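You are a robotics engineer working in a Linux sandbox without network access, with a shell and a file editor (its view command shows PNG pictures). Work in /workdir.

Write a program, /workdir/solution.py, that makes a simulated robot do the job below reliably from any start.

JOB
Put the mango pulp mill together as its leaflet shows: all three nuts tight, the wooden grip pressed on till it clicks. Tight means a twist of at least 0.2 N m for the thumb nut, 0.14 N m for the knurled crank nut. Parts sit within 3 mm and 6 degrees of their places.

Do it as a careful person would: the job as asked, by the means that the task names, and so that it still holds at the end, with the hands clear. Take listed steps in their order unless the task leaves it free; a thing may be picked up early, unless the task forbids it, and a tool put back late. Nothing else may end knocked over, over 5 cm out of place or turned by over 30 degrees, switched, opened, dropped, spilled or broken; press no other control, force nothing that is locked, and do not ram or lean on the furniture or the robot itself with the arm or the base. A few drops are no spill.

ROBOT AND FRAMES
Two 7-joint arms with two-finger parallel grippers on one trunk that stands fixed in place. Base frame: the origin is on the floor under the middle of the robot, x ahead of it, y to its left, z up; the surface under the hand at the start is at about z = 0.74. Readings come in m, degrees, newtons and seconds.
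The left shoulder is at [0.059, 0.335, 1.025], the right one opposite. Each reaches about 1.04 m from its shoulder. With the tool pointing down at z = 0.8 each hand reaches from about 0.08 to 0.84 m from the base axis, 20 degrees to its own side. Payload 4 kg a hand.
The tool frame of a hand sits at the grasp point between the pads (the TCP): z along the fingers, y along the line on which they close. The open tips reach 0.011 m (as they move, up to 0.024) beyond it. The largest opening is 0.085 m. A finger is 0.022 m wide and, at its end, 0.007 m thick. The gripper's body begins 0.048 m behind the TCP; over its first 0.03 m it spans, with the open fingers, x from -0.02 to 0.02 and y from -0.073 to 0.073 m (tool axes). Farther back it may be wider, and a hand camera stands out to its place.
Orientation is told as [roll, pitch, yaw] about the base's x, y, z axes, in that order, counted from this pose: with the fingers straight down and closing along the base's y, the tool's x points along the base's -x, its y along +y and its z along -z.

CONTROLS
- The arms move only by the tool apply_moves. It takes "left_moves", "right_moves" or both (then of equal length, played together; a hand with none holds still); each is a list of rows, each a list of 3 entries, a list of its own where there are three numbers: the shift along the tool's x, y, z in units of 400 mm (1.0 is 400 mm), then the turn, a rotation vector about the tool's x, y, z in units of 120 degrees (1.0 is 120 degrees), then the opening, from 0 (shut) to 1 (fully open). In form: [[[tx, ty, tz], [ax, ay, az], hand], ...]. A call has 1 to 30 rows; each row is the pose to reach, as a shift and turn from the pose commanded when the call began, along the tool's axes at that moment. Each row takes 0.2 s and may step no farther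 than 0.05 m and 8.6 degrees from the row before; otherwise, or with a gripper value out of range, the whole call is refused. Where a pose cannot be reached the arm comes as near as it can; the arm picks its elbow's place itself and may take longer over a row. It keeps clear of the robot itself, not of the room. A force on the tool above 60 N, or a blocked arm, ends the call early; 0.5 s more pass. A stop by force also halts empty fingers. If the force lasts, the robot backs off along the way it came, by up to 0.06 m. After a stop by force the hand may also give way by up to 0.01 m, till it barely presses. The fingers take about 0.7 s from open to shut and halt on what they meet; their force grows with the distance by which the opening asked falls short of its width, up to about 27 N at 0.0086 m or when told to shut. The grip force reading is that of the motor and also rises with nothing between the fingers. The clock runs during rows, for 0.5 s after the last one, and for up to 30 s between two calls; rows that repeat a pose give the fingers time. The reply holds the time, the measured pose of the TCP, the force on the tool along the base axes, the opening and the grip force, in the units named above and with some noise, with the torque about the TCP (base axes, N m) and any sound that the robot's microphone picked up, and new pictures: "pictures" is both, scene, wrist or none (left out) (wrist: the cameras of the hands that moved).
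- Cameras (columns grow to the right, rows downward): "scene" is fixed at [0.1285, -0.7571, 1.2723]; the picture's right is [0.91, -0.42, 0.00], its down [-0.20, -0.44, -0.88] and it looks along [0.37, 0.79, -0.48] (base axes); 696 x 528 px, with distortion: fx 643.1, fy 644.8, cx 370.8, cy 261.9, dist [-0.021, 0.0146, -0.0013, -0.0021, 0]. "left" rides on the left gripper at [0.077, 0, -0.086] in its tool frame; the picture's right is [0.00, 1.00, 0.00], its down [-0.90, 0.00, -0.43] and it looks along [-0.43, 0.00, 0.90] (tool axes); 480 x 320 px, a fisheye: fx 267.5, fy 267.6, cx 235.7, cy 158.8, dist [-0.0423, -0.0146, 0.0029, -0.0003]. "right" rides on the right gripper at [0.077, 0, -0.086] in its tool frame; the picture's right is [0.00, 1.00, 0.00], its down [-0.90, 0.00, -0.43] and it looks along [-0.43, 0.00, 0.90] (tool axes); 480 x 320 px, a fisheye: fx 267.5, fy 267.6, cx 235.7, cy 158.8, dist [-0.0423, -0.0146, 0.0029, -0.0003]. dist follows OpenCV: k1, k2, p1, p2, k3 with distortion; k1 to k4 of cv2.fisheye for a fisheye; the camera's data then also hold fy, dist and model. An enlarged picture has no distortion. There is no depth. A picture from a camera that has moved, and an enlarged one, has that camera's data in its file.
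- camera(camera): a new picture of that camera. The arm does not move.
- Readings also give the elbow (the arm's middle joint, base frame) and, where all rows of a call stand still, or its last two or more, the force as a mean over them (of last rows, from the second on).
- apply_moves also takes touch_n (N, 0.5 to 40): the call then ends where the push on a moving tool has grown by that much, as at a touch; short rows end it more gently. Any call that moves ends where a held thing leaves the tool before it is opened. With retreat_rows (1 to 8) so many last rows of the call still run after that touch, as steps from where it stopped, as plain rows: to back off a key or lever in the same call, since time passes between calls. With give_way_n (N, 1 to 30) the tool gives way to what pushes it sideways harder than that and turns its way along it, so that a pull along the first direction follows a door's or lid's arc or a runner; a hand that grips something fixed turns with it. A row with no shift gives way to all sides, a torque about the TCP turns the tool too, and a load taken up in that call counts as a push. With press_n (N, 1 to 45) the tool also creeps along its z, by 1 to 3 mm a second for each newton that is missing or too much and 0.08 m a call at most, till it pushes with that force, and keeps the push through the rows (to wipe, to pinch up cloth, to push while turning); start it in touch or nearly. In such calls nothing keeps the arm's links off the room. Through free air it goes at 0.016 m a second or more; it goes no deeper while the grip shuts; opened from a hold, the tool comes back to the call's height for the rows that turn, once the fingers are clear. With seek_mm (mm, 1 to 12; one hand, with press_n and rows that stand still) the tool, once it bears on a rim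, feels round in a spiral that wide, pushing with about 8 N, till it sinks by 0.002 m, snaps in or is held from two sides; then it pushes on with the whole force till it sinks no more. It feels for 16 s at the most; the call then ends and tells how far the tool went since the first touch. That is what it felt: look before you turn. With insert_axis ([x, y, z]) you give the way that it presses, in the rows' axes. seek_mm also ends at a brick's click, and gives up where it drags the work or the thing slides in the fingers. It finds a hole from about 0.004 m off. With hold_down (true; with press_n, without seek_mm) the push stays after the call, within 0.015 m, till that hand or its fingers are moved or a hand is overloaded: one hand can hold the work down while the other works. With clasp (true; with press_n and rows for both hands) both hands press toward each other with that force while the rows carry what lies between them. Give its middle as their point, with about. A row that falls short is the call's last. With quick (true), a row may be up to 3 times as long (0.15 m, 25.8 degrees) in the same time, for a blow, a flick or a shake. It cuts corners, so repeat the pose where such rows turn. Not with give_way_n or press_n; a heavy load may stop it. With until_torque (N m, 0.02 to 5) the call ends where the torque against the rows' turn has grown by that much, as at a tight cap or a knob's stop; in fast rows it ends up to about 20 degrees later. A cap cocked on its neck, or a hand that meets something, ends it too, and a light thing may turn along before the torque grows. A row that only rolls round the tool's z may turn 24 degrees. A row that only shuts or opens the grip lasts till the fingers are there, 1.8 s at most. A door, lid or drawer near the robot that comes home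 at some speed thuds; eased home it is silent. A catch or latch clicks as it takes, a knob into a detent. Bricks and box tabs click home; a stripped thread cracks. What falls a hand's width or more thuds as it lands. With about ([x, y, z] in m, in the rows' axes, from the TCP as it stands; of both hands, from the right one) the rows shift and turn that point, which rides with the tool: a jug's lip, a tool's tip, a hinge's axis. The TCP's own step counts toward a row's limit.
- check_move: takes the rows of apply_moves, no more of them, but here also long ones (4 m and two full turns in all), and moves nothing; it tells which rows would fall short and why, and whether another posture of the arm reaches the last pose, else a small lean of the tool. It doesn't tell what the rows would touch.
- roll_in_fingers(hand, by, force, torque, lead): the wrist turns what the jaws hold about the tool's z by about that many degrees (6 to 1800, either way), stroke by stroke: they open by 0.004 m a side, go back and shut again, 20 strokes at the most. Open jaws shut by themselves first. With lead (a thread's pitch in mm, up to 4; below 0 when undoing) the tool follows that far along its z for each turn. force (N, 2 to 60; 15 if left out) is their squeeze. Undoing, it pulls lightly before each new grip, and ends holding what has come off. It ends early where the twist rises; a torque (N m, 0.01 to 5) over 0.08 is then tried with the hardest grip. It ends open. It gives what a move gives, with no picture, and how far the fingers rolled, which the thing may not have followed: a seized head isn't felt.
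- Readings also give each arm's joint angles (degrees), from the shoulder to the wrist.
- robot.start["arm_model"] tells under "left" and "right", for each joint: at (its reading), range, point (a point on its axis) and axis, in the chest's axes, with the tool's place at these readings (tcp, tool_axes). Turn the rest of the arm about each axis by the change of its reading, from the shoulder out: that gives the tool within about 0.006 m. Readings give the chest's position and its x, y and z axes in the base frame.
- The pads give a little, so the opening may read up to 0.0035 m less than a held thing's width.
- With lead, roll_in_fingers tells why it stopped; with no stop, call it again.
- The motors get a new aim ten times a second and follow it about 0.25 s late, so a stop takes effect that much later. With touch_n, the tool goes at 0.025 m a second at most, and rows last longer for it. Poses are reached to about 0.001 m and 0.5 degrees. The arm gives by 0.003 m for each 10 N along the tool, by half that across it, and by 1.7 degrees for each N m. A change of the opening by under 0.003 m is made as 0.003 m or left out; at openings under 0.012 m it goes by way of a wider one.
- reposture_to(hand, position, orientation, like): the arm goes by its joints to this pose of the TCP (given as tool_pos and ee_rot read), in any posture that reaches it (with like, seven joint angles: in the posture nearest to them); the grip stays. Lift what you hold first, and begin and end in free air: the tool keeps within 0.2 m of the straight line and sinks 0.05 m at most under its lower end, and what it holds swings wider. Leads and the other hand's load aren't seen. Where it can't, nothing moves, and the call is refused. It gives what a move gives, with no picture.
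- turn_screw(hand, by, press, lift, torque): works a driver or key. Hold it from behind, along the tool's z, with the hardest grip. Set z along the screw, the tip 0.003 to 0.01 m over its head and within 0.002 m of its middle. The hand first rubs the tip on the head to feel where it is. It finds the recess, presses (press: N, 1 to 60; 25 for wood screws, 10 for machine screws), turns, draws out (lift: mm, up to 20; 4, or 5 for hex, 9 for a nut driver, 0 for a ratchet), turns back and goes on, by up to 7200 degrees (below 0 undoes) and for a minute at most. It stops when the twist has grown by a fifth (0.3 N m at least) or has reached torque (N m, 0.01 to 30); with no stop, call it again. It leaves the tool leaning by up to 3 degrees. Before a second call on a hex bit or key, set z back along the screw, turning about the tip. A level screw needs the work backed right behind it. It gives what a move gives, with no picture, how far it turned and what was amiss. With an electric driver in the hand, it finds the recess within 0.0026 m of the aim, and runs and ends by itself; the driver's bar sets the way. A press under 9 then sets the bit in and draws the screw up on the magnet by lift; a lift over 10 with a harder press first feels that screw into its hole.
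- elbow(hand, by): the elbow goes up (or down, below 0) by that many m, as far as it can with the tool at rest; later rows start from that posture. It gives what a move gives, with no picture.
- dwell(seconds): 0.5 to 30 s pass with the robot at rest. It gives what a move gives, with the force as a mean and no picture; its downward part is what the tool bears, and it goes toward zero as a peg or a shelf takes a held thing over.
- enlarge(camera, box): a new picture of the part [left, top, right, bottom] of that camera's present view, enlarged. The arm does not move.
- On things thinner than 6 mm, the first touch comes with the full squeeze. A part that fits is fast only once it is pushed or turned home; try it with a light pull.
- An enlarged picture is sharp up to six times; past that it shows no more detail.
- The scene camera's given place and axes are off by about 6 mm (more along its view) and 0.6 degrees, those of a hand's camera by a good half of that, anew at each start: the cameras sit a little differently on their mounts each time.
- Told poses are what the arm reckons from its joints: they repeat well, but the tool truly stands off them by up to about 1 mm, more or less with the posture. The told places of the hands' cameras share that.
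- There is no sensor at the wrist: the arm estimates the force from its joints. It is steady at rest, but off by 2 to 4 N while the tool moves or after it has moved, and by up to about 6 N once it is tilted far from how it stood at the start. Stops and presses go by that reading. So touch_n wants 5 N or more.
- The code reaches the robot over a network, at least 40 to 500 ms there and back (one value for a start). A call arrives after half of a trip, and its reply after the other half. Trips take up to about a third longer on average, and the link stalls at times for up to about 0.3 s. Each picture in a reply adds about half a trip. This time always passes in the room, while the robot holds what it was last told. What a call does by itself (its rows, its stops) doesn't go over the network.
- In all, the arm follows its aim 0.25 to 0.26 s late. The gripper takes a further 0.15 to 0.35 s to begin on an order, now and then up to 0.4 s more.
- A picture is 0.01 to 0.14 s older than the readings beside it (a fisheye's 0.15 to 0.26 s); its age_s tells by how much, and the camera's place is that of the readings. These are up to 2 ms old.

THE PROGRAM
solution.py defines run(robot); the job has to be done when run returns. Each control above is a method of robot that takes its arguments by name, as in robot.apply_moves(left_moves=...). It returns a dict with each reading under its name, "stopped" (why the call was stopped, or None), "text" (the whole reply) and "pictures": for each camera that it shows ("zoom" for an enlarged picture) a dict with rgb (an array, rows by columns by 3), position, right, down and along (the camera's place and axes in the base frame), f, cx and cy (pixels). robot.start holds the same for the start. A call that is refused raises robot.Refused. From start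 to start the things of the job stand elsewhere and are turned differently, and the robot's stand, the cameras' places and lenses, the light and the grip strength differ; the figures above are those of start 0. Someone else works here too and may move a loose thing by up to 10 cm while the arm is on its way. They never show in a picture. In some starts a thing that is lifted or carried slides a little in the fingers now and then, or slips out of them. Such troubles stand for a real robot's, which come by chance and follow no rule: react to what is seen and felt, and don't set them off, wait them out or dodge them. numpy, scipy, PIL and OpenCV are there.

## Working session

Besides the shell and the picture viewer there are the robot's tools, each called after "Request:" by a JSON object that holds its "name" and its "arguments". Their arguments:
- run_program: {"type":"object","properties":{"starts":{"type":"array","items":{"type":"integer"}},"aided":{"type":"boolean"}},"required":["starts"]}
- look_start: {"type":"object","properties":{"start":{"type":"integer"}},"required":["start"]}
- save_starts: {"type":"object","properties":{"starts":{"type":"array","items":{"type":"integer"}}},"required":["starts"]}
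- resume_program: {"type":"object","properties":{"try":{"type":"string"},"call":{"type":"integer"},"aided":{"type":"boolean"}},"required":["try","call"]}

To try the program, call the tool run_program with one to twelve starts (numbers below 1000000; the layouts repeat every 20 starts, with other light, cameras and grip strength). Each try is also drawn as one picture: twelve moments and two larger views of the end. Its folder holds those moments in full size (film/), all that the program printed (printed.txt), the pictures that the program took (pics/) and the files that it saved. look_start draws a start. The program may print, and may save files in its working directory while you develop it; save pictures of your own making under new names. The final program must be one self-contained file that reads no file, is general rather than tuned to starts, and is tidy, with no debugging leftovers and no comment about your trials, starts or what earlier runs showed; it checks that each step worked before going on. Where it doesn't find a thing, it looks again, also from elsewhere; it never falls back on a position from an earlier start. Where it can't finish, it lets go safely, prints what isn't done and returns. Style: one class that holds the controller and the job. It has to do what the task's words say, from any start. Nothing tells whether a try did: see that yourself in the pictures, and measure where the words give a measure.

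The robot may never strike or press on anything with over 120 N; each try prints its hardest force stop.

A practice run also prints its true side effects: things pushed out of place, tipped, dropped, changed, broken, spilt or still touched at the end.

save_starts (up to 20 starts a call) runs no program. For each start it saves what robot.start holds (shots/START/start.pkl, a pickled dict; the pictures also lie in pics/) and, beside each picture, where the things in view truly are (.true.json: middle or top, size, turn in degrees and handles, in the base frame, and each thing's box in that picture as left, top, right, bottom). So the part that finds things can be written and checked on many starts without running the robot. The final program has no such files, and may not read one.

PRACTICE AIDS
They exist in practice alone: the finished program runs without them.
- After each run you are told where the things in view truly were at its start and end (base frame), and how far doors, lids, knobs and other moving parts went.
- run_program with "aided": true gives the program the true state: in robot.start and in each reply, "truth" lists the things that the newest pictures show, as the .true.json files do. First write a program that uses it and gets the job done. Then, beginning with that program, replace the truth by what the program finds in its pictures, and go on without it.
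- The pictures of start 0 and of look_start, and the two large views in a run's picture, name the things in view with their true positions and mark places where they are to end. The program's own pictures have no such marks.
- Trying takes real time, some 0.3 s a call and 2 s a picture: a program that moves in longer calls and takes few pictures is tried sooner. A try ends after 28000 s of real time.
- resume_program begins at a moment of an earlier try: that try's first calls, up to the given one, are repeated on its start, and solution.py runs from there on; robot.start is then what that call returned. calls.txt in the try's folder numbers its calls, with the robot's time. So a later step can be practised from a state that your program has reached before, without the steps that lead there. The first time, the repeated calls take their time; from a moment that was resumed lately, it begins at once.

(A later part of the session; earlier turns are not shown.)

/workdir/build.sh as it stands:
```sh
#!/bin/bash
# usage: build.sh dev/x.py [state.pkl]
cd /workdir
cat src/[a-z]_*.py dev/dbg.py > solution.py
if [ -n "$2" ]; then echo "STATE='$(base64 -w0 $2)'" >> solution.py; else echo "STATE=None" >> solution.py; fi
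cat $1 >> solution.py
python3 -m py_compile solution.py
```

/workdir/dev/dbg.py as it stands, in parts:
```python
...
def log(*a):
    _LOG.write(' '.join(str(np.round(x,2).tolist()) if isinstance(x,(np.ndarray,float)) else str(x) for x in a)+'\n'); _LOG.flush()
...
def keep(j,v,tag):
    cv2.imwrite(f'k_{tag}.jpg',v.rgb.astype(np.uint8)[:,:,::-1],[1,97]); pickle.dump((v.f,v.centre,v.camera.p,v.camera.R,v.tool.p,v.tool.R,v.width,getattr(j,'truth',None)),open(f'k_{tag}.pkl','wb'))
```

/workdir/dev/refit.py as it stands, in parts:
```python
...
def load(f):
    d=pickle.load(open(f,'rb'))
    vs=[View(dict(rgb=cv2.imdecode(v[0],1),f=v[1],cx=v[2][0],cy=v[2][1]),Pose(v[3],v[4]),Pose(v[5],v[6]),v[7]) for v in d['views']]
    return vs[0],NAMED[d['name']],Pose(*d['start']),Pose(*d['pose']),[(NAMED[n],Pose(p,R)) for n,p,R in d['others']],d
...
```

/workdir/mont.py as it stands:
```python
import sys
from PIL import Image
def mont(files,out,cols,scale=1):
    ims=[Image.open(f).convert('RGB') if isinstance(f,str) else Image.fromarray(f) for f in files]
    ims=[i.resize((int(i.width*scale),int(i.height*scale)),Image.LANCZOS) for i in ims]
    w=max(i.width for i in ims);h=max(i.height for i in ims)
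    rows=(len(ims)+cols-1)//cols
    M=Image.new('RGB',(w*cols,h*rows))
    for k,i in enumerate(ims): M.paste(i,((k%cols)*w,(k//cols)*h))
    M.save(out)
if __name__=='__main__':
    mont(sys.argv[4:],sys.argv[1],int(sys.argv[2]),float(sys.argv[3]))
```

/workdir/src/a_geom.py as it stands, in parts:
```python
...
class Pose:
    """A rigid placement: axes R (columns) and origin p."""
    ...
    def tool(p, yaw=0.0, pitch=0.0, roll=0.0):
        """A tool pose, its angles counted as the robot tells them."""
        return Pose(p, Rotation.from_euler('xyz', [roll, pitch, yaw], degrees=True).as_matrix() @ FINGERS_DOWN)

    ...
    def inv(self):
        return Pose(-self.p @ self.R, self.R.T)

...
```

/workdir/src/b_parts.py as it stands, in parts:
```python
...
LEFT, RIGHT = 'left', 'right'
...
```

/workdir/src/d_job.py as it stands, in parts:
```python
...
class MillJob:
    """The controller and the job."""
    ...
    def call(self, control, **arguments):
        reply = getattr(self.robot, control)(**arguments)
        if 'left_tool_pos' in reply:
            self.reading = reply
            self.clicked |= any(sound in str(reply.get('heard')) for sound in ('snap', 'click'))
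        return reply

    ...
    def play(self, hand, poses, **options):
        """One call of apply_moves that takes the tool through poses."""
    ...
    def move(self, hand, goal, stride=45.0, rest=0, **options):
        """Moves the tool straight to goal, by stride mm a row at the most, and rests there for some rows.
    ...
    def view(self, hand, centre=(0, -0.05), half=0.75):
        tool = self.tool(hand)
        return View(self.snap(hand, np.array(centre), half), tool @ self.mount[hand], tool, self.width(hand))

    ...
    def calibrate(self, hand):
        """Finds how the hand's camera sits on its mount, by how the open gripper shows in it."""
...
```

```bash
cd /workdir && awk '/CENTRE_CRANK/{f=1} /^STATE/{if(f)exit} f' runs/020_start19/log.txt | cut -c1-200
```

```text
CENTRE_CRANK
SWING_CRANK
  #259 t1011 l apply  (397.7 63.9 948.4 | -0.8 -74.9 -94.6) F [1.0, -0.9, 1.1] Mz -0.47 w 10.8 j67 57 -22 el 335 479 1306
REL swung stand 169.0 crank 30.0 paddle -102.0 nut -118.0 sieve -84.0 crank-paddle 12.0 nut-paddle -16.0
  #261 t1012 l apply  (397.0 63.4 948.5 | -1.1 -75.0 -94.4) F [-0.5, -0.6, 1.3] Mz -0.58 w 7.6 j67 57 -22 el 335 478 1306
  #262 t1017 r apply  (342.1 -19.3 995.6 | 0.1 0.0 -100.8) F [1.4, 2.9, 0.2] Mz 0.2 w 13.2 j67 67 33 el 146 -234 1425
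  FIT118 stand (349.7 23.0 740.0 | 0.0 0.0 169.3) d [0.11, -0.48, 0.0] sup 0.80 n 59
  FIT119 crank (350.8 24.5 920.0 | 0.6 -1.0 29.2) d [1.08, 1.45, 0.04] sup 0.53 n 220
  FIT120 paddle (351.1 24.0 853.9 | 0.2 0.2 15.8) d [0.48, 0.25, 0.0] sup 0.79 n 119
TURN_PADDLE
  #266 t1022 r apply  (339.4 -23.5 939.8 | -0.2 14.9 -103.9) F [1.7, 2.1, 2.6] Mz 0.24 w 13.2 j67 40 45 el 138 -267 1433
  #267 t1026 r apply {'touch_n': 8} (342.4 -10.0 893.4 | 0.0 15.2 -104.4) F [0.3, 1.9, 0.8] Mz 0.24 w 13.2 j67 31 46 el 168 -239 1421
  #268 t1027 r apply  (342.3 -10.1 893.5 | 0.0 15.2 -104.2) F [0.5, 1.7, 0.8] Mz 0.32 w 4.0 j67 31 46 el 168 -239 1421
  #269 t1030 r apply {'touch_n': 25} (349.8 -12.5 893.9 | -0.4 15.1 -87.7) F [-4.8, -0.3, 1.8] Mz -0.32 w 6.4 j67 37 66 el 194 -245 1415
  #270 t1032 r apply  (349.2 -10.7 893.0 | -0.3 15.2 -91.3) F [-2.6, 2.5, 1.0] Mz -0.26 w 5.6 j67 36 62 el 189 -243 1416
  #271 t1033 r apply  (349.7 -11.4 893.3 | -0.1 14.8 -90.8) F [-1.8, 2.3, -0.6] Mz 0.08 w 13.2 j67 36 62 el 188 -242 1416
  #272 t1036 r apply  (350.2 -24.5 942.2 | 0.1 14.8 -90.8) F [2.1, 2.2, -1.0] Mz 0.08 w 12.8 j67 45 61 el 158 -268 1429
REL turned 13.3 4.0 stand 168.0 crank 30.0 paddle -101.0 nut -118.0 sieve -85.0 crank-paddle 11.0 nut-paddle -17.0
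  #274 t1037 r apply  (350.3 -24.5 992.3 | 0.1 14.8 -90.7) F [0.4, 1.4, -0.6] Mz 0.05 w 12.8 j67 54 58 el 135 -283 1436
  #275 t1040 r apply  (341.2 -20.7 995.2 | -0.1 0.2 -101.0) F [2.1, 1.3, 0.2] Mz 0.04 w 12.8 j67 67 31 el 151 -241 1426
  FIT121 stand (351.8 25.5 740.0 | 0.0 0.0 168.4) d [-0.72, -1.34, 0.0] sup 0.53 n 72
  FIT122 crank (352.5 24.7 920.0 | -0.2 -0.5 30.2) d [0.68, -0.73, 0.03] sup 0.59 n 223
  FIT123 paddle (352.7 24.2 853.9 | -0.8 -0.5 18.8) d [-0.06, -0.78, 0.0] sup 0.78 n 102
TURN_PADDLE
  #279 t1045 r apply  (343.5 -24.0 940.4 | 0.1 15.1 -100.9) F [0.4, 1.7, 1.5] Mz 0.21 w 12.8 j67 41 47 el 147 -272 1432
  #280 t1048 r apply {'touch_n': 8} (345.1 -10.5 892.8 | 0.1 15.0 -101.3) F [2.1, 2.1, 1.3] Mz 0.27 w 12.8 j67 32 47 el 179 -245 1420
  #281 t1050 r apply  (345.2 -10.4 892.8 | 0.1 15.0 -101.4) F [2.2, 2.2, 1.3] Mz 0.21 w 4.0 j67 32 47 el 179 -245 1420
  #282 t1053 r apply {'touch_n': 25} (352.1 -11.3 893.0 | -0.5 15.2 -85.7) F [-6.8, 1.5, 1.2] Mz -0.3 w 6.4 j67 38 66 el 203 -250 1412
  #283 t1054 r apply  (351.1 -11.1 892.7 | -0.3 15.0 -90.3) F [-3.7, 1.7, 0.2] Mz -0.31 w 5.2 j67 36 61 el 196 -248 1415
  #284 t1056 r apply  (352.0 -11.0 893.0 | -0.4 15.0 -89.8) F [-3.0, 2.6, 0.3] Mz 0.04 w 13.2 j67 36 62 el 197 -248 1414
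  #285 t1058 r apply  (352.9 -24.6 941.8 | -0.1 15.1 -89.8) F [0.9, 3.4, -1.2] Mz -0.05 w 12.8 j67 45 61 el 165 -273 1428
REL turned 11.4 5.0 stand 167.0 crank 31.0 paddle -99.0 nut -117.0 sieve -86.0 crank-paddle 10.0 nut-paddle -18.0
  #287 t1060 r apply  (352.6 -24.4 992.7 | -0.1 15.1 -89.8) F [0.1, 1.9, -1.7] Mz -0.09 w 12.8 j67 54 59 el 141 -287 1435
  #288 t1062 r apply  (342.9 -19.1 995.3 | 0.0 0.0 -100.8) F [2.2, 1.0, 0.3] Mz 0.03 w 12.8 j67 68 30 el 158 -243 1425
  FIT124 stand (352.0 24.4 740.0 | 0.0 0.0 168.0) d [0.19, -0.14, 0.0] sup 0.66 n 59
  FIT125 crank (352.6 25.2 920.1 | 0.0 -0.3 30.8) d [0.57, 0.81, 0.1] sup 0.62 n 222
  FIT126 paddle (352.7 25.3 853.9 | -0.3 -0.2 20.4) d [0.05, -0.02, 0.0] sup 0.67 n 113
TURN_PADDLE
  #292 t1067 r apply  (345.2 -21.8 939.4 | 0.0 14.7 -99.9) F [0.1, 1.4, -0.1] Mz 0.35 w 12.8 j67 41 46 el 154 -274 1431
  #293 t1070 r apply {'touch_n': 8} (346.7 -10.0 893.4 | 0.0 15.2 -99.3) F [1.3, 1.0, 0.8] Mz 0.1 w 12.8 j67 32 49 el 184 -248 1419
  #294 t1071 r apply  (346.7 -10.0 893.5 | 0.0 15.2 -99.4) F [0.8, 1.5, 0.3] Mz 0.0 w 4.0 j67 32 49 el 184 -249 1419
  #295 t1075 r apply {'touch_n': 25} (353.5 -10.8 893.4 | -0.3 15.4 -83.6) F [-5.8, -0.4, 2.3] Mz -0.25 w 6.8 j67 38 66 el 211 -258 1411
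  #296 t1076 r apply  (352.5 -10.6 893.3 | -0.3 15.2 -89.5) F [-2.9, -0.4, 0.8] Mz -0.21 w 5.2 j67 36 60 el 202 -254 1414
  #297 t1078 r apply  (352.8 -10.4 893.6 | 0.1 15.5 -88.9) F [0.6, 0.7, 0.2] Mz 0.18 w 12.8 j67 35 61 el 202 -256 1414
  #298 t1080 r apply  (353.0 -24.0 941.8 | 0.1 15.5 -88.9) F [1.4, 2.0, -1.6] Mz 0.02 w 12.8 j67 44 61 el 170 -279 1428
REL turned 10.3 6.0 stand 167.0 crank 32.0 paddle -98.0 nut -116.0 sieve -86.0 crank-paddle 10.0 nut-paddle -18.0
  #300 t1082 r apply  (353.5 -23.8 993.3 | 0.2 15.5 -88.9) F [0.5, 3.9, -1.1] Mz -0.1 w 12.8 j67 54 59 el 145 -292 1435
  #301 t1084 r apply  (343.6 -19.8 994.8 | -0.1 -0.3 -100.5) F [2.1, 0.6, -0.6] Mz 0.08 w 12.8 j67 68 29 el 164 -247 1424
  FIT127 stand (352.2 24.5 740.0 | 0.0 0.0 167.8) d [0.17, 0.14, 0.0] sup 0.62 n 63
  FIT128 crank (352.7 25.0 920.0 | 0.1 -0.4 31.9) d [0.53, 0.48, 0.0] sup 0.46 n 222
  FIT129 paddle (353.4 25.6 853.9 | 0.0 -0.1 22.4) d [0.26, 0.18, 0.0] sup 0.69 n 113
TURN_PADDLE
  #305 t1089 r apply  (347.0 -22.7 939.9 | -0.1 15.1 -97.9) F [0.8, 2.9, -0.4] Mz 0.24 w 12.8 j67 41 48 el 161 -280 1430
  #306 t1092 r apply {'touch_n': 8} (348.0 -9.2 893.4 | -0.1 15.0 -97.4) F [1.1, 0.9, 1.7] Mz 0.41 w 12.8 j67 33 48 el 195 -256 1417
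  #307 t1094 r apply  (348.5 -9.4 893.8 | 0.1 14.9 -97.5) F [2.7, 1.3, 1.3] Mz 0.25 w 4.0 j67 33 47 el 194 -255 1417
  #308 t1097 r apply {'touch_n': 25} (355.4 -9.6 893.7 | -0.3 15.2 -81.5) F [-6.5, 1.3, 1.2] Mz -0.33 w 6.8 j67 39 66 el 219 -262 1408
  #309 t1099 r apply  (354.2 -9.8 893.7 | -0.1 15.0 -88.6) F [-0.3, 0.4, 0.5] Mz -0.19 w 4.8 j67 36 58 el 208 -259 1412
  #310 t1101 r apply  (354.2 -9.8 893.7 | -0.1 15.0 -88.1) F [0.8, 0.4, -0.8] Mz 0.19 w 12.8 j67 36 59 el 209 -259 1412
  #311 t1103 r apply  (355.1 -22.4 941.4 | -0.1 15.0 -88.1) F [2.3, 1.4, -0.4] Mz 0.08 w 12.8 j67 45 59 el 178 -281 1426
REL turned 9.5 7.0 stand 167.0 crank 32.0 paddle -96.0 nut -115.0 sieve -86.0 crank-paddle 8.0 nut-paddle -19.0
  #313 t1104 r apply  (354.1 -22.1 993.4 | 0.0 15.0 -88.1) F [0.4, 0.2, -1.0] Mz 0.02 w 12.8 j67 54 58 el 152 -294 1434
  #314 t1107 r apply  (344.4 -19.3 994.5 | 0.0 0.1 -100.5) F [1.5, 1.7, 1.0] Mz 0.18 w 12.8 j67 67 28 el 168 -251 1424
  FIT130 stand (353.3 25.3 740.0 | 0.0 0.0 167.4) d [0.24, -0.2, 0.0] sup 0.65 n 65
  FIT131 crank (353.7 26.0 920.1 | -0.0 -0.2 32.2) d [0.32, 0.71, 0.09] sup 0.59 n 222
  FIT132 paddle (353.8 26.4 853.9 | 0.4 0.1 23.8) d [0.03, 0.21, 0.0] sup 0.73 n 113
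  #318 t1111 r apply  (344.4 -19.3 995.6 | 0.0 0.1 -100.5) F [0.9, 1.5, 0.0] Mz 0.11 w 12.8 j67 68 28 el 167 -251 1424
  #319 t1112 l apply  (397.6 64.2 948.6 | 0.2 -75.1 -95.4) F [1.9, 0.1, 1.7] Mz -0.68 w 10.4 j67 57 -22 el 335 480 1306
SWING_CRANK
  #320 t1118 l apply  (356.0 93.9 948.7 | 0.2 -75.1 -95.4) F [2.4, 0.6, 0.2] Mz -0.71 w 10.8 j67 58 -17 el 313 499 1315
REL swung stand 167.0 crank 87.0 paddle -41.0 nut -60.0 sieve -86.0 crank-paddle 8.0 nut-paddle -19.0
REL centred stand 167.0 crank 87.0 paddle -41.0 nut -60.0 sieve -86.0 crank-paddle 8.0 nut-paddle -19.0
  #323 t1119 l apply  (356.0 93.8 948.8 | 0.2 -75.1 -95.4) F [2.2, 0.6, 0.2] Mz -0.72 w 29.6 j67 58 -17 el 313 499 1315
  #324 t1121 l apply  (363.8 174.6 949.1 | 0.3 -75.0 -95.4) F [0.9, -1.2, 0.4] Mz -0.42 w 29.6 j67 68 -22 el 285 530 1319
  #325 t1123 l apply  (367.0 220.9 1059.7 | 0.2 -74.9 -95.4) F [1.5, -0.5, -0.1] Mz -0.65 w 29.6 j67 87 -36 el 200 493 1387
  #326 t1124 l apply  (391.6 248.3 1060.2 | 0.1 -56.4 -95.1) F [1.1, -0.4, 2.1] Mz -0.41 w 29.6 j67 85 -49 el 168 440 1416
  #327 t1126 l apply  (414.0 275.7 1059.6 | 0.2 -37.6 -95.5) F [1.6, 1.4, 1.2] Mz -0.41 w 29.6 j67 82 -61 el 149 402 1430
  #328 t1128 l apply  (437.4 302.1 1060.0 | -0.1 -18.7 -95.2) F [0.4, 0.9, 0.3] Mz -0.18 w 29.6 j67 79 -75 el 144 378 1434
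  #329 t1129 l apply  (460.4 330.4 1060.5 | -0.1 0.1 -95.2) F [0.9, 0.2, 1.9] Mz -0.13 w 29.6 j67 78 -90 el 155 361 1434
SEAT crank nut (0.0 0.0 189.0 | 1.0 0.7 0.0) stand (353.3 25.3 740.0 | 0.0 0.0 167.4) lett 1.83
  TRUE pulp mill stand [0.353, 0.027, 0.832] yaw 167.0 tilt 0 [0.74, 0.924]
  TRUE mill paddle [0.36, 0.022, 0.896] yaw -41.0 tilt 1 [0.853, 0.939]
  TRUE mill crank [0.354, 0.052, 0.935] yaw 87.0 tilt 1 [0.919, 0.95]
  TRUE knurled crank nut [0.353, 0.028, 0.937] yaw -60.0 tilt 1 [0.929, 0.946]
  TRUE crank grip [0.333, -0.294, 0.761] yaw -98.0 tilt 0 [0.744, 0.778]
  TRUE mill crank tray [0.38, -0.215, 0.754] yaw -98.0 tilt 0 [0.74, 0.768]
```

```bash
cd /workdir && grep -a -E 'REL|roll_|SEEN' runs/019_start9/log.txt | cut -c1-330; echo; awk '/MOUNT_CRANK_NUT/{f=1} f' runs/020_start18/log.txt | grep -a -E 'REL|roll_|touch_n.: 25' | cut -c1-330
```

```text
REL start stand 51.0 crank 107.0 paddle -25.0 nut -173.0 sieve -29.0 crank-paddle 12.0 nut-paddle -148.0
REL gripped stand 51.0 crank 108.0 paddle -23.0 nut -171.0 sieve -29.0 crank-paddle 11.0 nut-paddle -148.0
REL ccw 20 stand 51.0 crank 116.0 paddle -16.0 nut -157.0 sieve -29.0 crank-paddle 12.0 nut-paddle -141.0
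REL ccw 40 stand 51.0 crank 113.0 paddle -18.0 nut -137.0 sieve -29.0 crank-paddle 11.0 nut-paddle -119.0
REL ccw 60 stand 51.0 crank 110.0 paddle -21.0 nut -117.0 sieve -29.0 crank-paddle 11.0 nut-paddle -96.0
REL ccw 80 stand 51.0 crank 108.0 paddle -21.0 nut -97.0 sieve -30.0 crank-paddle 9.0 nut-paddle -76.0
REL ccw 100 stand 51.0 crank 108.0 paddle -20.0 nut -77.0 sieve -30.0 crank-paddle 8.0 nut-paddle -57.0
REL cw stand 51.0 crank 108.0 paddle -20.0 nut -84.0 sieve -30.0 crank-paddle 8.0 nut-paddle -64.0
REL cw stand 51.0 crank 108.0 paddle -21.0 nut -91.0 sieve -30.0 crank-paddle 9.0 nut-paddle -70.0
SEEN paddle 98.92
REL pressed stand 51.0 crank 108.0 paddle -21.0 nut -91.0 sieve -30.0 crank-paddle 9.0 nut-paddle -70.0
REL cw loaded stand 51.0 crank 106.0 paddle -22.0 nut -106.0 sieve -30.0 crank-paddle 8.0 nut-paddle -84.0
REL cw loaded stand 51.0 crank 105.0 paddle -25.0 nut -121.0 sieve -30.0 crank-paddle 10.0 nut-paddle -96.0
REL cw loaded stand 51.0 crank 102.0 paddle -28.0 nut -134.0 sieve -30.0 crank-paddle 10.0 nut-paddle -106.0
REL cw loaded stand 51.0 crank 101.0 paddle -30.0 nut -139.0 sieve -30.0 crank-paddle 11.0 nut-paddle -109.0
  #288 t1070 r roll_ {'by': 400, 'lead': 1.0, 'torque': 0.25} (517.1 10.6 958.3 | 0.3 0.0 -130.2) F [0.4, 0.9, -1.3] Mz -0.05 w 32.8 j67 75 8 el 295 -197 1348 fingers rolled: 288.0 strokes: 4 stopped: the twist at the wrist rose to the torque asked for
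REL tight stand 51.0 crank 106.0 paddle -26.0 nut -179.0 sieve -29.0 crank-paddle 12.0 nut-paddle -153.0
REL released stand 51.0 crank 107.0 paddle -24.0 nut -178.0 sieve -29.0 crank-paddle 11.0 nut-paddle -154.0
SEEN paddle 108.92
  #293 t1085 r roll_ {'by': 400, 'lead': 1.0, 'torque': 0.25} (517.1 10.2 958.2 | 0.4 0.0 -142.0) F [0.1, -0.6, -0.8] Mz -0.03 w 32.8 j67 75 -3 el 290 -192 1349 fingers rolled: 2.0 strokes: 2 stopped: the twist at the wrist rose to the torque asked for
REL tight again stand 51.0 crank 107.0 paddle -24.0 nut 172.0 sieve -29.0 crank-paddle 11.0 nut-paddle -164.0
REL gripped stand 51.0 crank 108.0 paddle -24.0 nut 172.0 sieve -29.0 crank-paddle 12.0 nut-paddle -164.0
REL ccw 20 stand 51.0 crank 117.0 paddle -14.0 nut -168.0 sieve -29.0 crank-paddle 11.0 nut-paddle -154.0
REL ccw 40 stand 51.0 crank 115.0 paddle -17.0 nut -148.0 sieve -29.0 crank-paddle 12.0 nut-paddle -131.0
REL ccw 60 stand 51.0 crank 110.0 paddle -21.0 nut -128.0 sieve -29.0 crank-paddle 11.0 nut-paddle -107.0
REL ccw 80 stand 51.0 crank 111.0 paddle -20.0 nut -108.0 sieve -29.0 crank-paddle 11.0 nut-paddle -88.0
REL cw stand 51.0 crank 106.0 paddle -25.0 nut -113.0 sieve -29.0 crank-paddle 11.0 nut-paddle -88.0
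REL cw stand 51.0 crank 105.0 paddle -26.0 nut -116.0 sieve -29.0 crank-paddle 11.0 nut-paddle -90.0
SEEN paddle 93.65
REL pressed stand 51.0 crank 106.0 paddle -25.0 nut -116.0 sieve -29.0 crank-paddle 11.0 nut-paddle -91.0
  #313 t1118 r roll_ {'by': 400, 'lead': 1.0, 'torque': 0.25} (517.3 9.4 956.7 | 0.0 0.4 -63.2) F [1.6, -0.2, -0.4] Mz 0.05 w 32.0 j67 76 68 el 321 -227 1338 fingers rolled: 11.0 strokes: 2 stopped: the twist at the wrist rose to the torque asked for
REL tight stand 51.0 crank 107.0 paddle -24.0 nut -127.0 sieve -29.0 crank-paddle 11.0 nut-paddle -103.0
REL released stand 51.0 crank 107.0 paddle -24.0 nut -127.0 sieve -29.0 crank-paddle 11.0 nut-paddle -103.0
SEEN paddle 97.15
  #318 t1138 r roll_ {'by': 400, 'lead': 1.0, 'torque': 0.25} (517.3 8.6 956.6 | 0.3 0.4 -68.9) F [0.8, 1.5, 0.2] Mz -0.01 w 32.0 j67 75 63 el 317 -225 1341 fingers rolled: 54.0 strokes: 2 stopped: the twist at the wrist rose to the torque asked for
REL tight again stand 51.0 crank 107.0 paddle -24.0 nut -178.0 sieve -29.0 crank-paddle 11.0 nut-paddle -154.0

  #294 t1046 r roll_ {'lead': 1.0, 'torque': 0.25, 'by': 1100.0} (382.8 25.3 962.4 | -0.1 0.2 19.5) F [0.3, 0.5, -0.3] Mz -0.13 w 32.4 j67 77 -176 el 91 -60 1346 fingers rolled: 1000.0 strokes: 6
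  #296 t1109 r roll_ {'lead': 1.0, 'torque': 0.25, 'by': 1100.0} (382.5 26.3 957.8 | -0.3 -0.6 19.5) F [0.5, -0.2, 0.5] Mz 0.11 w 32.9 j67 76 -175 el 85 -55 1343 fingers rolled: 720.0 strokes: 5
  #298 t1165 r roll_ {'lead': 1.0, 'torque': 0.25, 'by': 1180.0} (382.7 25.9 957.5 | 0.0 0.5 86.4) F [0.1, 0.6, -0.3] Mz -0.24 w 33.1 j67 69 -123 el 131 -120 1383 fingers rolled: 502.0 strokes: 5 stopped: the twist at the wrist rose to the torque asked for
  #300 t1179 r roll_ {'lead': 1.0, 'torque': 0.25, 'by': 678.0} (382.4 24.0 957.0 | -0.3 0.1 74.3) F [0.2, 1.3, 0.3] Mz -0.06 w 32.4 j67 69 -134 el 126 -117 1382 fingers rolled: 2.0 strokes: 2 stopped: the twist at the wrist rose to the torque asked for
REL swung stand -95.0 crank 65.0 paddle -68.0 nut 133.0 sieve -89.0 crank-paddle 13.0 nut-paddle -159.0
  #313 t1208 r apply {'touch_n': 25} (351.2 23.2 894.7 | -0.8 15.0 -175.5) F [3.6, 0.9, 3.5] Mz -0.9 w 5.3 j67 37 -55 el 120 -163 1406
REL turned 12.4 4.0 stand -95.0 crank 62.0 paddle -69.0 nut 131.0 sieve -88.0 crank-paddle 11.0 nut-paddle -160.0
  #326 t1236 r apply {'touch_n': 25} (350.7 22.3 894.5 | -0.3 14.6 -174.4) F [4.6, 2.3, 1.6] Mz -0.97 w 4.8 j67 38 -54 el 124 -165 1407
REL turned 11.0 5.0 stand -95.0 crank 63.0 paddle -67.0 nut 132.0 sieve -88.0 crank-paddle 10.0 nut-paddle -161.0
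  #339 t1263 r apply {'touch_n': 25} (351.0 20.9 894.5 | -0.4 14.5 -173.4) F [5.0, 3.5, -0.6] Mz -0.72 w 4.8 j67 37 -53 el 125 -167 1407
REL turned 9.8 6.0 stand -95.0 crank 63.0 paddle -66.0 nut 132.0 sieve -87.0 crank-paddle 9.0 nut-paddle -162.0
  #352 t1290 r apply {'touch_n': 25} (351.7 19.9 894.1 | -0.6 14.4 -172.7) F [5.2, 3.9, -0.6] Mz -0.99 w 4.8 j67 37 -50 el 123 -166 1407
REL turned 8.2 7.0 stand -95.0 crank 63.0 paddle -65.0 nut 132.0 sieve -87.0 crank-paddle 8.0 nut-paddle -163.0
REL swung stand -95.0 crank 83.0 paddle -45.0 nut 152.0 sieve -87.0 crank-paddle 8.0 nut-paddle -163.0
REL centred stand -95.0 crank 83.0 paddle -45.0 nut 152.0 sieve -87.0 crank-paddle 8.0 nut-paddle -163.0
```

```bash
cd /workdir && ls runs/020_start13/ runs/020_start13/film | head -60; python3 mont.py v/a.png 2 1.0 runs/020_start13/s_*trouble.jpg shots/13/pics/000_scene.png shots/19/pics/000_scene.png; cat shots/13/pics/000_scene.true.json | python3 -c "import json,sys; [print(t['name'],t['centre'],t.get('size')) for t in json.load(sys.stdin)['things']]"
```

```text
runs/020_start13/:
calls.txt
film
film.png
fit001.jpg
fit001.pkl
fit002.jpg
fit002.pkl
fit003.jpg
fit003.pkl
fit004.jpg
fit004.pkl
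fit005.jpg
fit005.pkl
fit006.jpg
fit006.pkl
fit007.jpg
fit007.pkl
fit008.jpg
fit008.pkl
fit009.jpg
fit009.pkl
fit010.jpg
fit010.pkl
fit011.jpg
fit011.pkl
fit012.jpg
fit012.pkl
fit013.jpg
fit013.pkl
fit014.jpg
fit014.pkl
fit015.jpg
fit015.pkl
fit016.jpg
fit016.pkl
fit017.jpg
fit017.pkl
fit018.jpg
fit018.pkl
fit019.jpg
fit019.pkl
fit020.jpg
fit020.pkl
fit021.jpg
fit021.pkl
fit022.jpg
fit022.pkl
fit023.jpg
fit023.pkl
fit024.jpg
fit024.pkl
fit025.jpg
fit025.pkl
fit026.jpg
fit026.pkl
fit027.jpg
fit027.pkl
fit028.jpg
fit028.pkl
pulp mill stand [0.428, -0.081, 0.832] [0.2, 0.12, 0.184]
pulp cup [0.3, 0.085, 0.773] [0.058, 0.058, 0.058]
mill hopper [0.457, 0.208, 0.779] [0.11, 0.11, 0.07]
sieve disc [0.312, 0.21, 0.752] [0.088, 0.088, 0.017]
mill paddle [0.43, 0.076, 0.787] [0.062, 0.071, 0.086]
shaft sleeve [0.395, -0.232, 0.755] [0.022, 0.022, 0.023]
mill bridge [0.474, -0.313, 0.772] [0.19, 0.028, 0.008]
mill crank [0.4, -0.331, 0.759] [0.069, 0.024, 0.03]
thumb nut [0.275, -0.243, 0.753] [0.027, 0.027, 0.018]
thumb nut [0.279, -0.313, 0.753] [0.027, 0.027, 0.018]
knurled crank nut [0.283, -0.393, 0.752] [0.022, 0.022, 0.017]
crank grip [0.344, -0.405, 0.761] [0.027, 0.027, 0.034]
mill crank tray [0.374, -0.318, 0.754] [0.25, 0.29, 0.028]
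pulp mill leaflet [0.694, -0.004, 0.873] [0.42, 0.193, 0.265]
mill bowl tray [0.386, 0.154, 0.747] [0.25, 0.29, 0.014]
```

View /workdir/v/a.png

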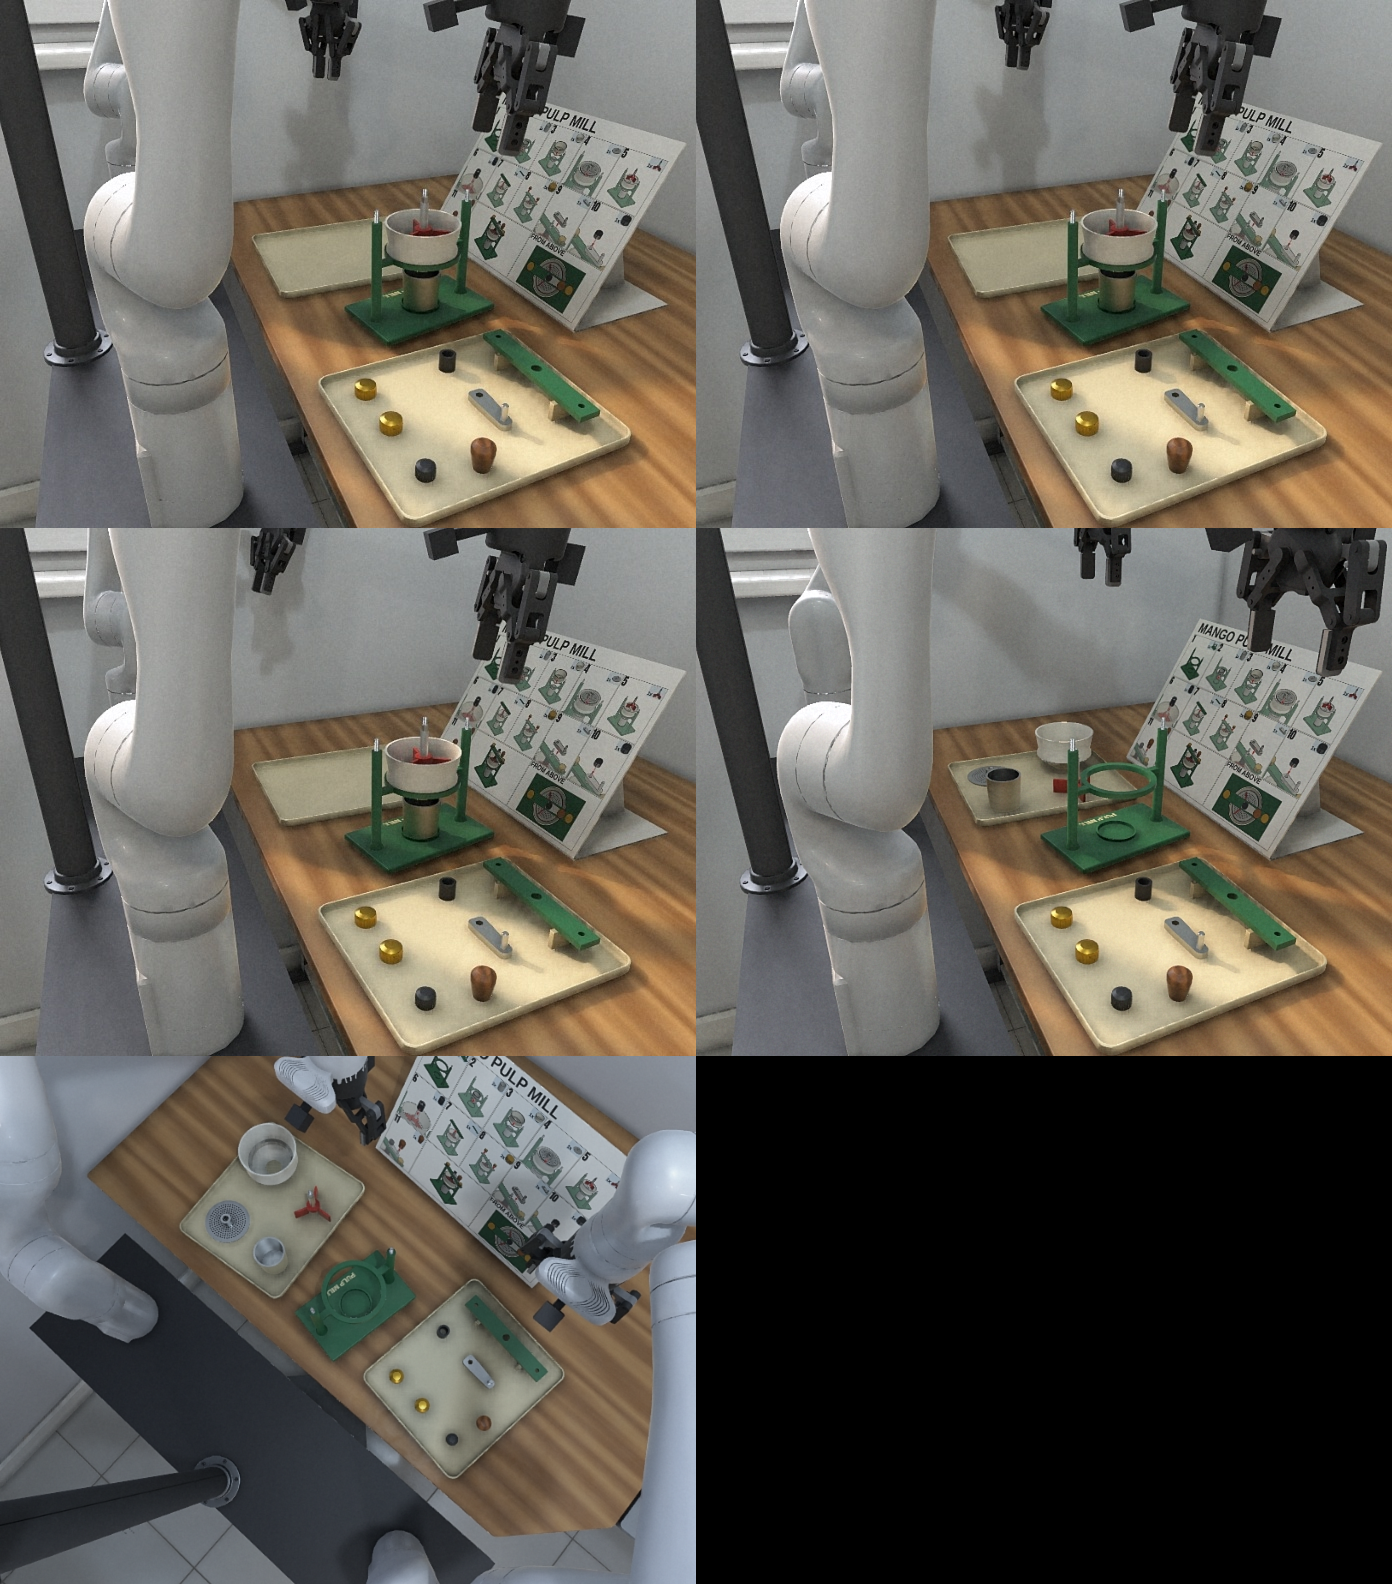

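View /workdir/runs/020_start13/film.png

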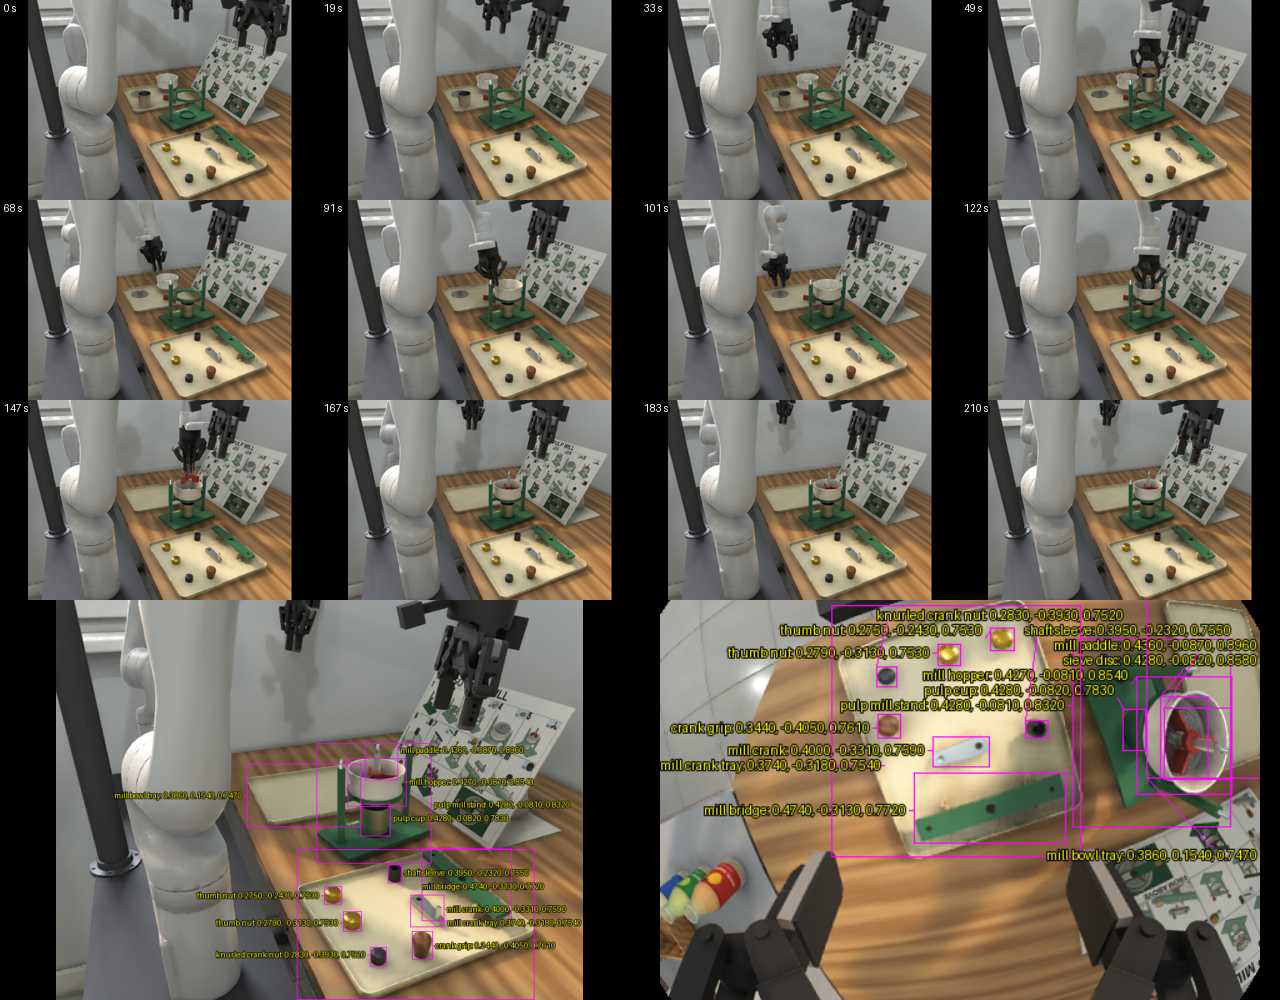

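```bash
cd /workdir && grep -a -E '^  #(8[7-9]|9[0-9]|1[01][0-9]) ' runs/020_start13/log.txt | cut -c1-460; grep -a -c leant runs/*/log.txt | grep -v ':0'; grep -a leant runs/017*/log.txt | cut -c1-400; sed -n 86,96p runs/020_start13/calls.txt | cut -c1-300
```

```text
  #87 t161 l apply  (428.4 -81.2 983.3 | -0.1 0.3 90.3) F [0.2, -0.7, 1.1] Mz -0.16 w 28.5 j67 78 29 el 281 191 1355
  #89 t165 l apply  (403.2 274.4 1059.2 | -0.2 7.8 27.0) F [0.3, -0.5, -0.2] Mz 0.01 w 28.5 j67 86 121 el 180 467 1404 the left upper arm leant on something, up to 31 N stops so far: 1 stopped in row 12 (left hand): the arm was blocked; the commanded pose is now the measured one
  #92 t170 l apply  (398.5 285.3 1076.8 | 1.1 7.7 17.6) F [0.1, 0.0, 0.3] Mz -0.08 w 28.5 j67 91 132 el 173 456 1410 the left upper arm leant on something, up to 91 N hardest press of base, trunk or arm so far: 87 N stops so far: 2 stopped in row 5 (left hand): the arm was blocked (upper arm on something outside); the commanded pose is now the measured one
  #95 t174 l apply  (397.9 288.8 1071.1 | 0.2 9.7 15.1) F [0.5, -0.7, 0.5] Mz -0.05 w 28.5 j67 91 135 el 182 466 1404 the left upper arm leant on something, up to 19 N hardest press of base, trunk or arm so far: 87 N stops so far: 2
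  #97 t177 l apply  (459.1 231.2 1068.9 | -0.2 2.1 15.1) F [1.2, -0.4, -0.2] Mz -0.03 w 28.5 j67 87 126 el 229 437 1395 the left upper arm leant on something, up to 29 N hardest press of base, trunk or arm so far: 87 N stops so far: 2
  #99 t180 l apply  (308.3 290.2 1069.8 | 0.0 19.9 15.0) F [0.5, 0.1, 0.4] Mz 0.0 w 28.5 j67 94 138 el 139 468 1415 hardest press of base, trunk or arm so far: 87 N stops so far: 2
  #101 t183 l apply  (398.2 400.1 1069.7 | -0.1 10.2 15.0) F [0.3, -1.1, 0.6] Mz -0.14 w 28.5 j67 95 148 el 153 512 1393 hardest press of base, trunk or arm so far: 87 N stops so far: 2
  #103 t186 l elbow {'by': 0.2} (399.1 399.7 1070.0 | -0.1 10.3 15.0) F [0.6, -0.5, 0.4] Mz -0.03 w 28.5 j67 90 165 el 142 420 1427 left hand out of reach, approached as far as the arm can: row 1 hardest press of base, trunk or arm so far: 87 N stops so far: 2
  #104 t189 l apply  (397.2 120.1 1069.1 | -0.1 10.2 15.0) F [0.5, -0.6, 0.3] Mz 0.06 w 28.5 j67 88 123 el 226 352 1411 hardest press of base, trunk or arm so far: 87 N stops so far: 2
  #106 t192 l apply  (398.7 270.2 1071.1 | 0.3 10.3 15.0) F [1.1, -0.7, 0.6] Mz -0.04 w 28.5 j67 89 146 el 163 394 1428 hardest press of base, trunk or arm so far: 87 N stops so far: 2
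  #108 t196 l apply  (379.4 0.4 1070.0 | -0.0 12.7 15.0) F [0.6, -0.1, 0.3] Mz 0.0 w 28.5 j67 92 108 el 278 284 1382 hardest press of base, trunk or arm so far: 87 N stops so far: 2
  #110 t199 l apply  (540.4 39.1 1070.0 | -0.2 0.2 14.8) F [0.2, -0.2, -0.1] Mz -0.09 w 28.5 j67 96 120 el 325 266 1346 hardest press of base, trunk or arm so far: 87 N stops so far: 2
  #112 t203 l apply  (319.3 400.1 1070.5 | 0.2 19.9 15.2) F [1.4, -0.6, 0.4] Mz -0.08 w 28.5 j67 96 170 el 116 407 1435 hardest press of base, trunk or arm so far: 87 N stops so far: 2
  #116 t208 l apply  (400.2 339.5 1070.3 | -0.1 10.3 14.7) F [1.3, -0.1, 0.0] Mz -0.13 w 28.5 j67 89 157 el 149 408 1429 hardest press of base, trunk or arm so far: 87 N stops so far: 2
  #117 t210 r apply  (400.0 -340.3 1069.5 | 0.2 9.7 -14.9) F [0.4, -1.6, -0.3] Mz 0.06 w 85.0 j67 88 174 el 145 -311 1436 hardest press of base, trunk or arm so far: 87 N stops so far: 2
runs/017_start19/log.txt:3
runs/020_start13/log.txt:4
runs/017_start19/log.txt:  #229 t738 l apply  (368.4 203.1 1019.2 | 2.5 -73.4 -97.0) F [0.0, -0.2, 1.1] Mz -0.27 w 30.8 j7 -37 the left upper arm leant on something, up to 110 N hardest press of base, trunk or arm so far: 107 N stops so far: 1 stopped in row 4 (left hand): the arm was blocked (upper arm on something outside); the commanded pose is now the measured one
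runs/017_start19/log.txt:  #231 t742 l apply  (365.6 183.5 978.6 | 4.4 -73.1 -99.7) F [0.4, -0.8, 1.1] Mz -0.34 w 30.8 j7 -30 the left upper arm leant on something, up to 73 N hardest press of base, trunk or arm so far: 107 N stops so far: 2 stopped in row 7 (left hand): the arm was blocked (upper arm on something outside); the commanded pose is now the measured one
runs/017_start19/log.txt:  #288 t801 l apply  (395.2 321.0 1077.4 | 1.8 -8.6 31.9) F [-0.1, 0.6, 2.1] Mz -0.05 w 30.8 j7 94 the left upper arm leant on something, up to 145 N hardest press of base, trunk or arm so far: 142 N stops so far: 3 stopped in row 15 (left hand): the arm was blocked (upper arm on something outside); the commanded pose is now the measured one
86 158.7 s apply_moves
87 160.9 s apply_moves
88 161.2 s enlarge
89 165.4 s apply_moves
90 167.2 s dwell
91 167.4 s camera
92 170.0 s apply_moves
93 171.8 s dwell
94 172.1 s camera
95 174.4 s apply_moves
96 174.7 s enlarge
```

```bash
cd /workdir && python3 mont.py v/a.png 5 0.45 $(for s in $(seq 0 19); do echo shots/$s/pics/000_scene.png; done); python3 - <<'E'
import json
for s in range(20):
    d=json.load(open(f'/workdir/shots/{s}/pics/000_scene.json')); print(s,[round(x,2) for x in d['position']],[round(x,2) for x in d['along']],end=' | ')
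E
```

```text
0 [0.13, -0.76, 1.27] [0.37, 0.79, -0.48] | 1 [-0.04, 0.05, 1.79] [0.43, 0.04, -0.9] | 2 [0.09, -0.78, 1.07] [0.47, 0.85, -0.23] | 3 [0.4, -0.87, 1.17] [0.08, 0.92, -0.38] | 4 [-0.05, -1.21, 1.22] [0.43, 0.86, -0.28] | 5 [0.07, -0.85, 1.18] [0.44, 0.82, -0.37] | 6 [0.2, -1.14, 1.39] [0.17, 0.89, -0.43] | 7 [0.15, -0.78, 1.17] [0.49, 0.8, -0.35] | 8 [0.12, -0.74, 1.09] [0.4, 0.88, -0.26] | 9 [-0.11, -1.08, 1.12] [0.54, 0.82, -0.2] | 10 [-0.02, -0.82, 1.07] [0.53, 0.82, -0.23] | 11 [-0.06, -0.75, 1.08] [0.63, 0.73, -0.27] | 12 [0.4, -0.85, 1.18] [0.07, 0.92, -0.38] | 13 [0.04, -0.83, 1.23] [0.34, 0.84, -0.43] | 14 [0.21, -0.82, 1.27] [0.22, 0.84, -0.49] | 15 [0.17, -0.13, 1.81] [0.16, 0.16, -0.98] | 16 [0.04, -0.84, 1.13] [0.51, 0.81, -0.29] | 17 [0.02, -0.82, 1.25] [0.45, 0.79, -0.42] | 18 [-0.22, -1.03, 1.24] [0.48, 0.82, -0.31] | 19 [0.18, -0.17, 1.78] [0.17, 0.15, -0.98] | 
```

View /workdir/v/a.png

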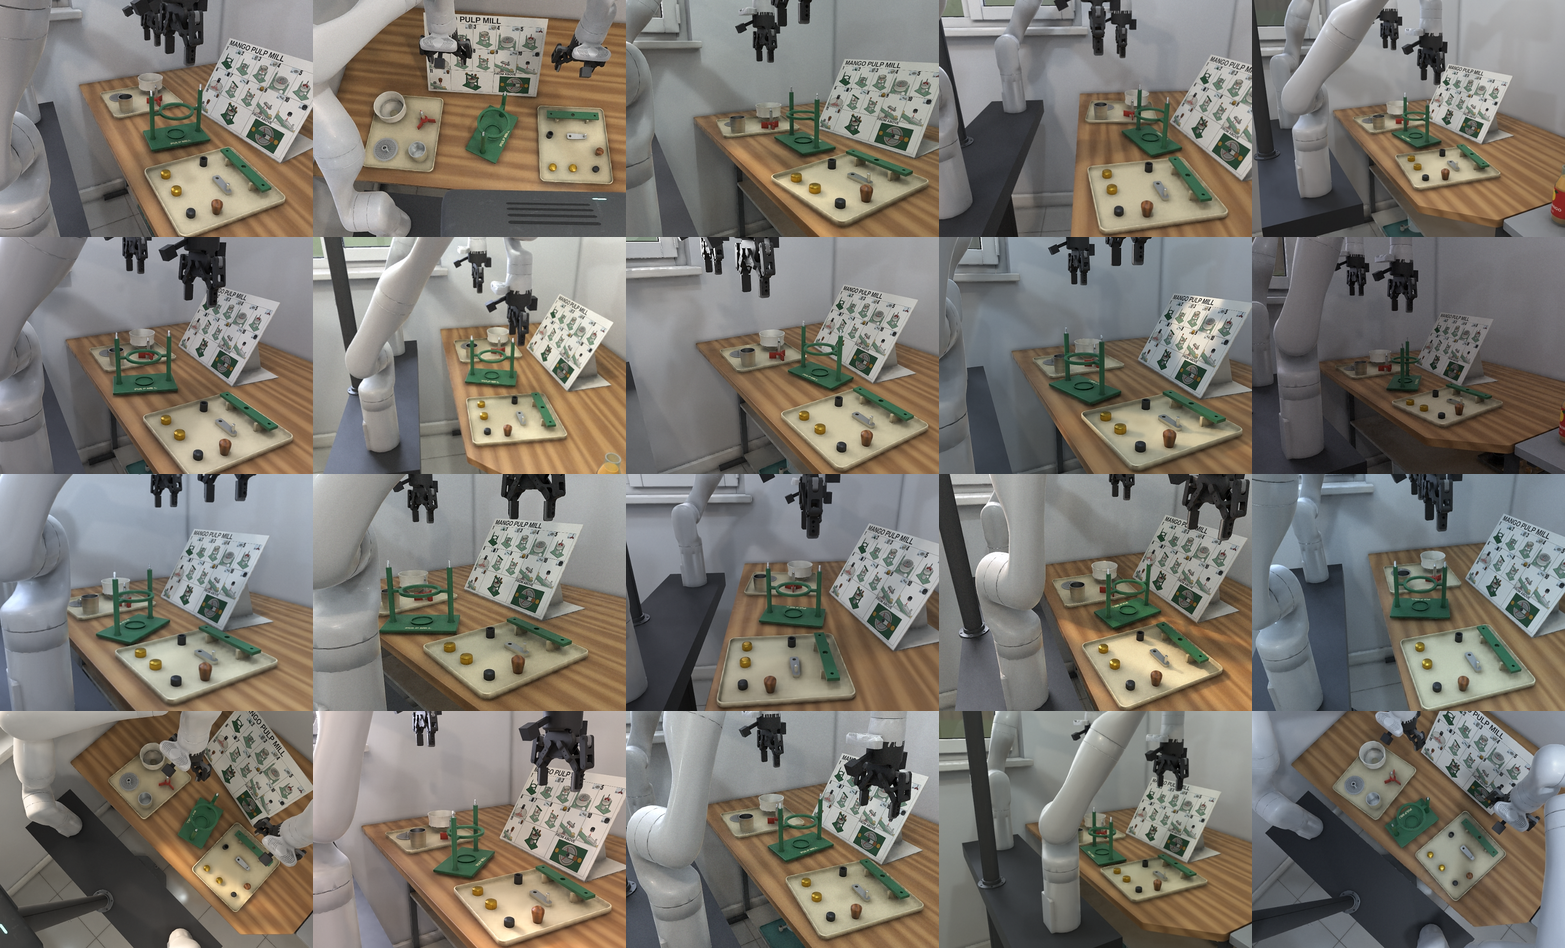

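```bash
cd /workdir && cat > dev/room.py <<'E'
def run(robot):
    j=MillJob(robot); j.calibrate(RIGHT)
    log('L',j.reading['left_elbow'])
    j.move(LEFT,Pose.tool([330,200,1000],15,15)); j.call('elbow',hand=LEFT,by=0.2)
    for n,(p,yaw,pitch) in enumerate((((560,-200,1250),-90,-110),((400,-200,1250),-90,-110),((560,-200,1250),-125,-110),((450,-350,1250),-180,-110),((450,-450,1250),-250,-110))):
        try:
            j.move(RIGHT,Pose.tool(j.tool(RIGHT).p*[1,1,0]+[0,0,1150],yaw,0) if n==0 else j.tool(RIGHT))
            T=Pose.tool(p,yaw,pitch)
            # slerp in rows
            A=j.tool(RIGHT); d=A.inv()@T; rv=Rotation.from_matrix(d.R).as_rotvec(); N=int(max(np.degrees(np.linalg.norm(rv))/6,np.linalg.norm(d.p)/30))+1
            j.play(RIGHT,[A@Pose(d.p*min(1,(i+1)/N),Rotation.from_rotvec(rv*min(1,(i+1)/N)).as_matrix()) for i in range(N+3)])
            v=j.view(RIGHT,(0,-0.05),0.95); keep(j,v,f'room{n}')
        except Exception as e: log('ERR',e)
E
./build.sh dev/room.py; python3 - <<'E'
import numpy as np
exec(open('/workdir/src/a_geom.py').read())
for y,p in ((-90,-110),(-90,110),(0,-90),(180,-90)): print(y,p,Pose.tool((0,0,0),y,p).R.round(2).T)
E
```

```text
-90 -110 [[ 0.   -0.34 -0.94]
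 [ 1.    0.    0.  ]
 [ 0.   -0.94  0.34]]
-90 110 [[ 0.   -0.34  0.94]
 [ 1.    0.   -0.  ]
 [-0.    0.94  0.34]]
0 -90 [[-0.  0. -1.]
 [ 0.  1.  0.]
 [ 1.  0. -0.]]
180 -90 [[ 0. -0. -1.]
 [-0. -1.  0.]
 [-1.  0. -0.]]
```

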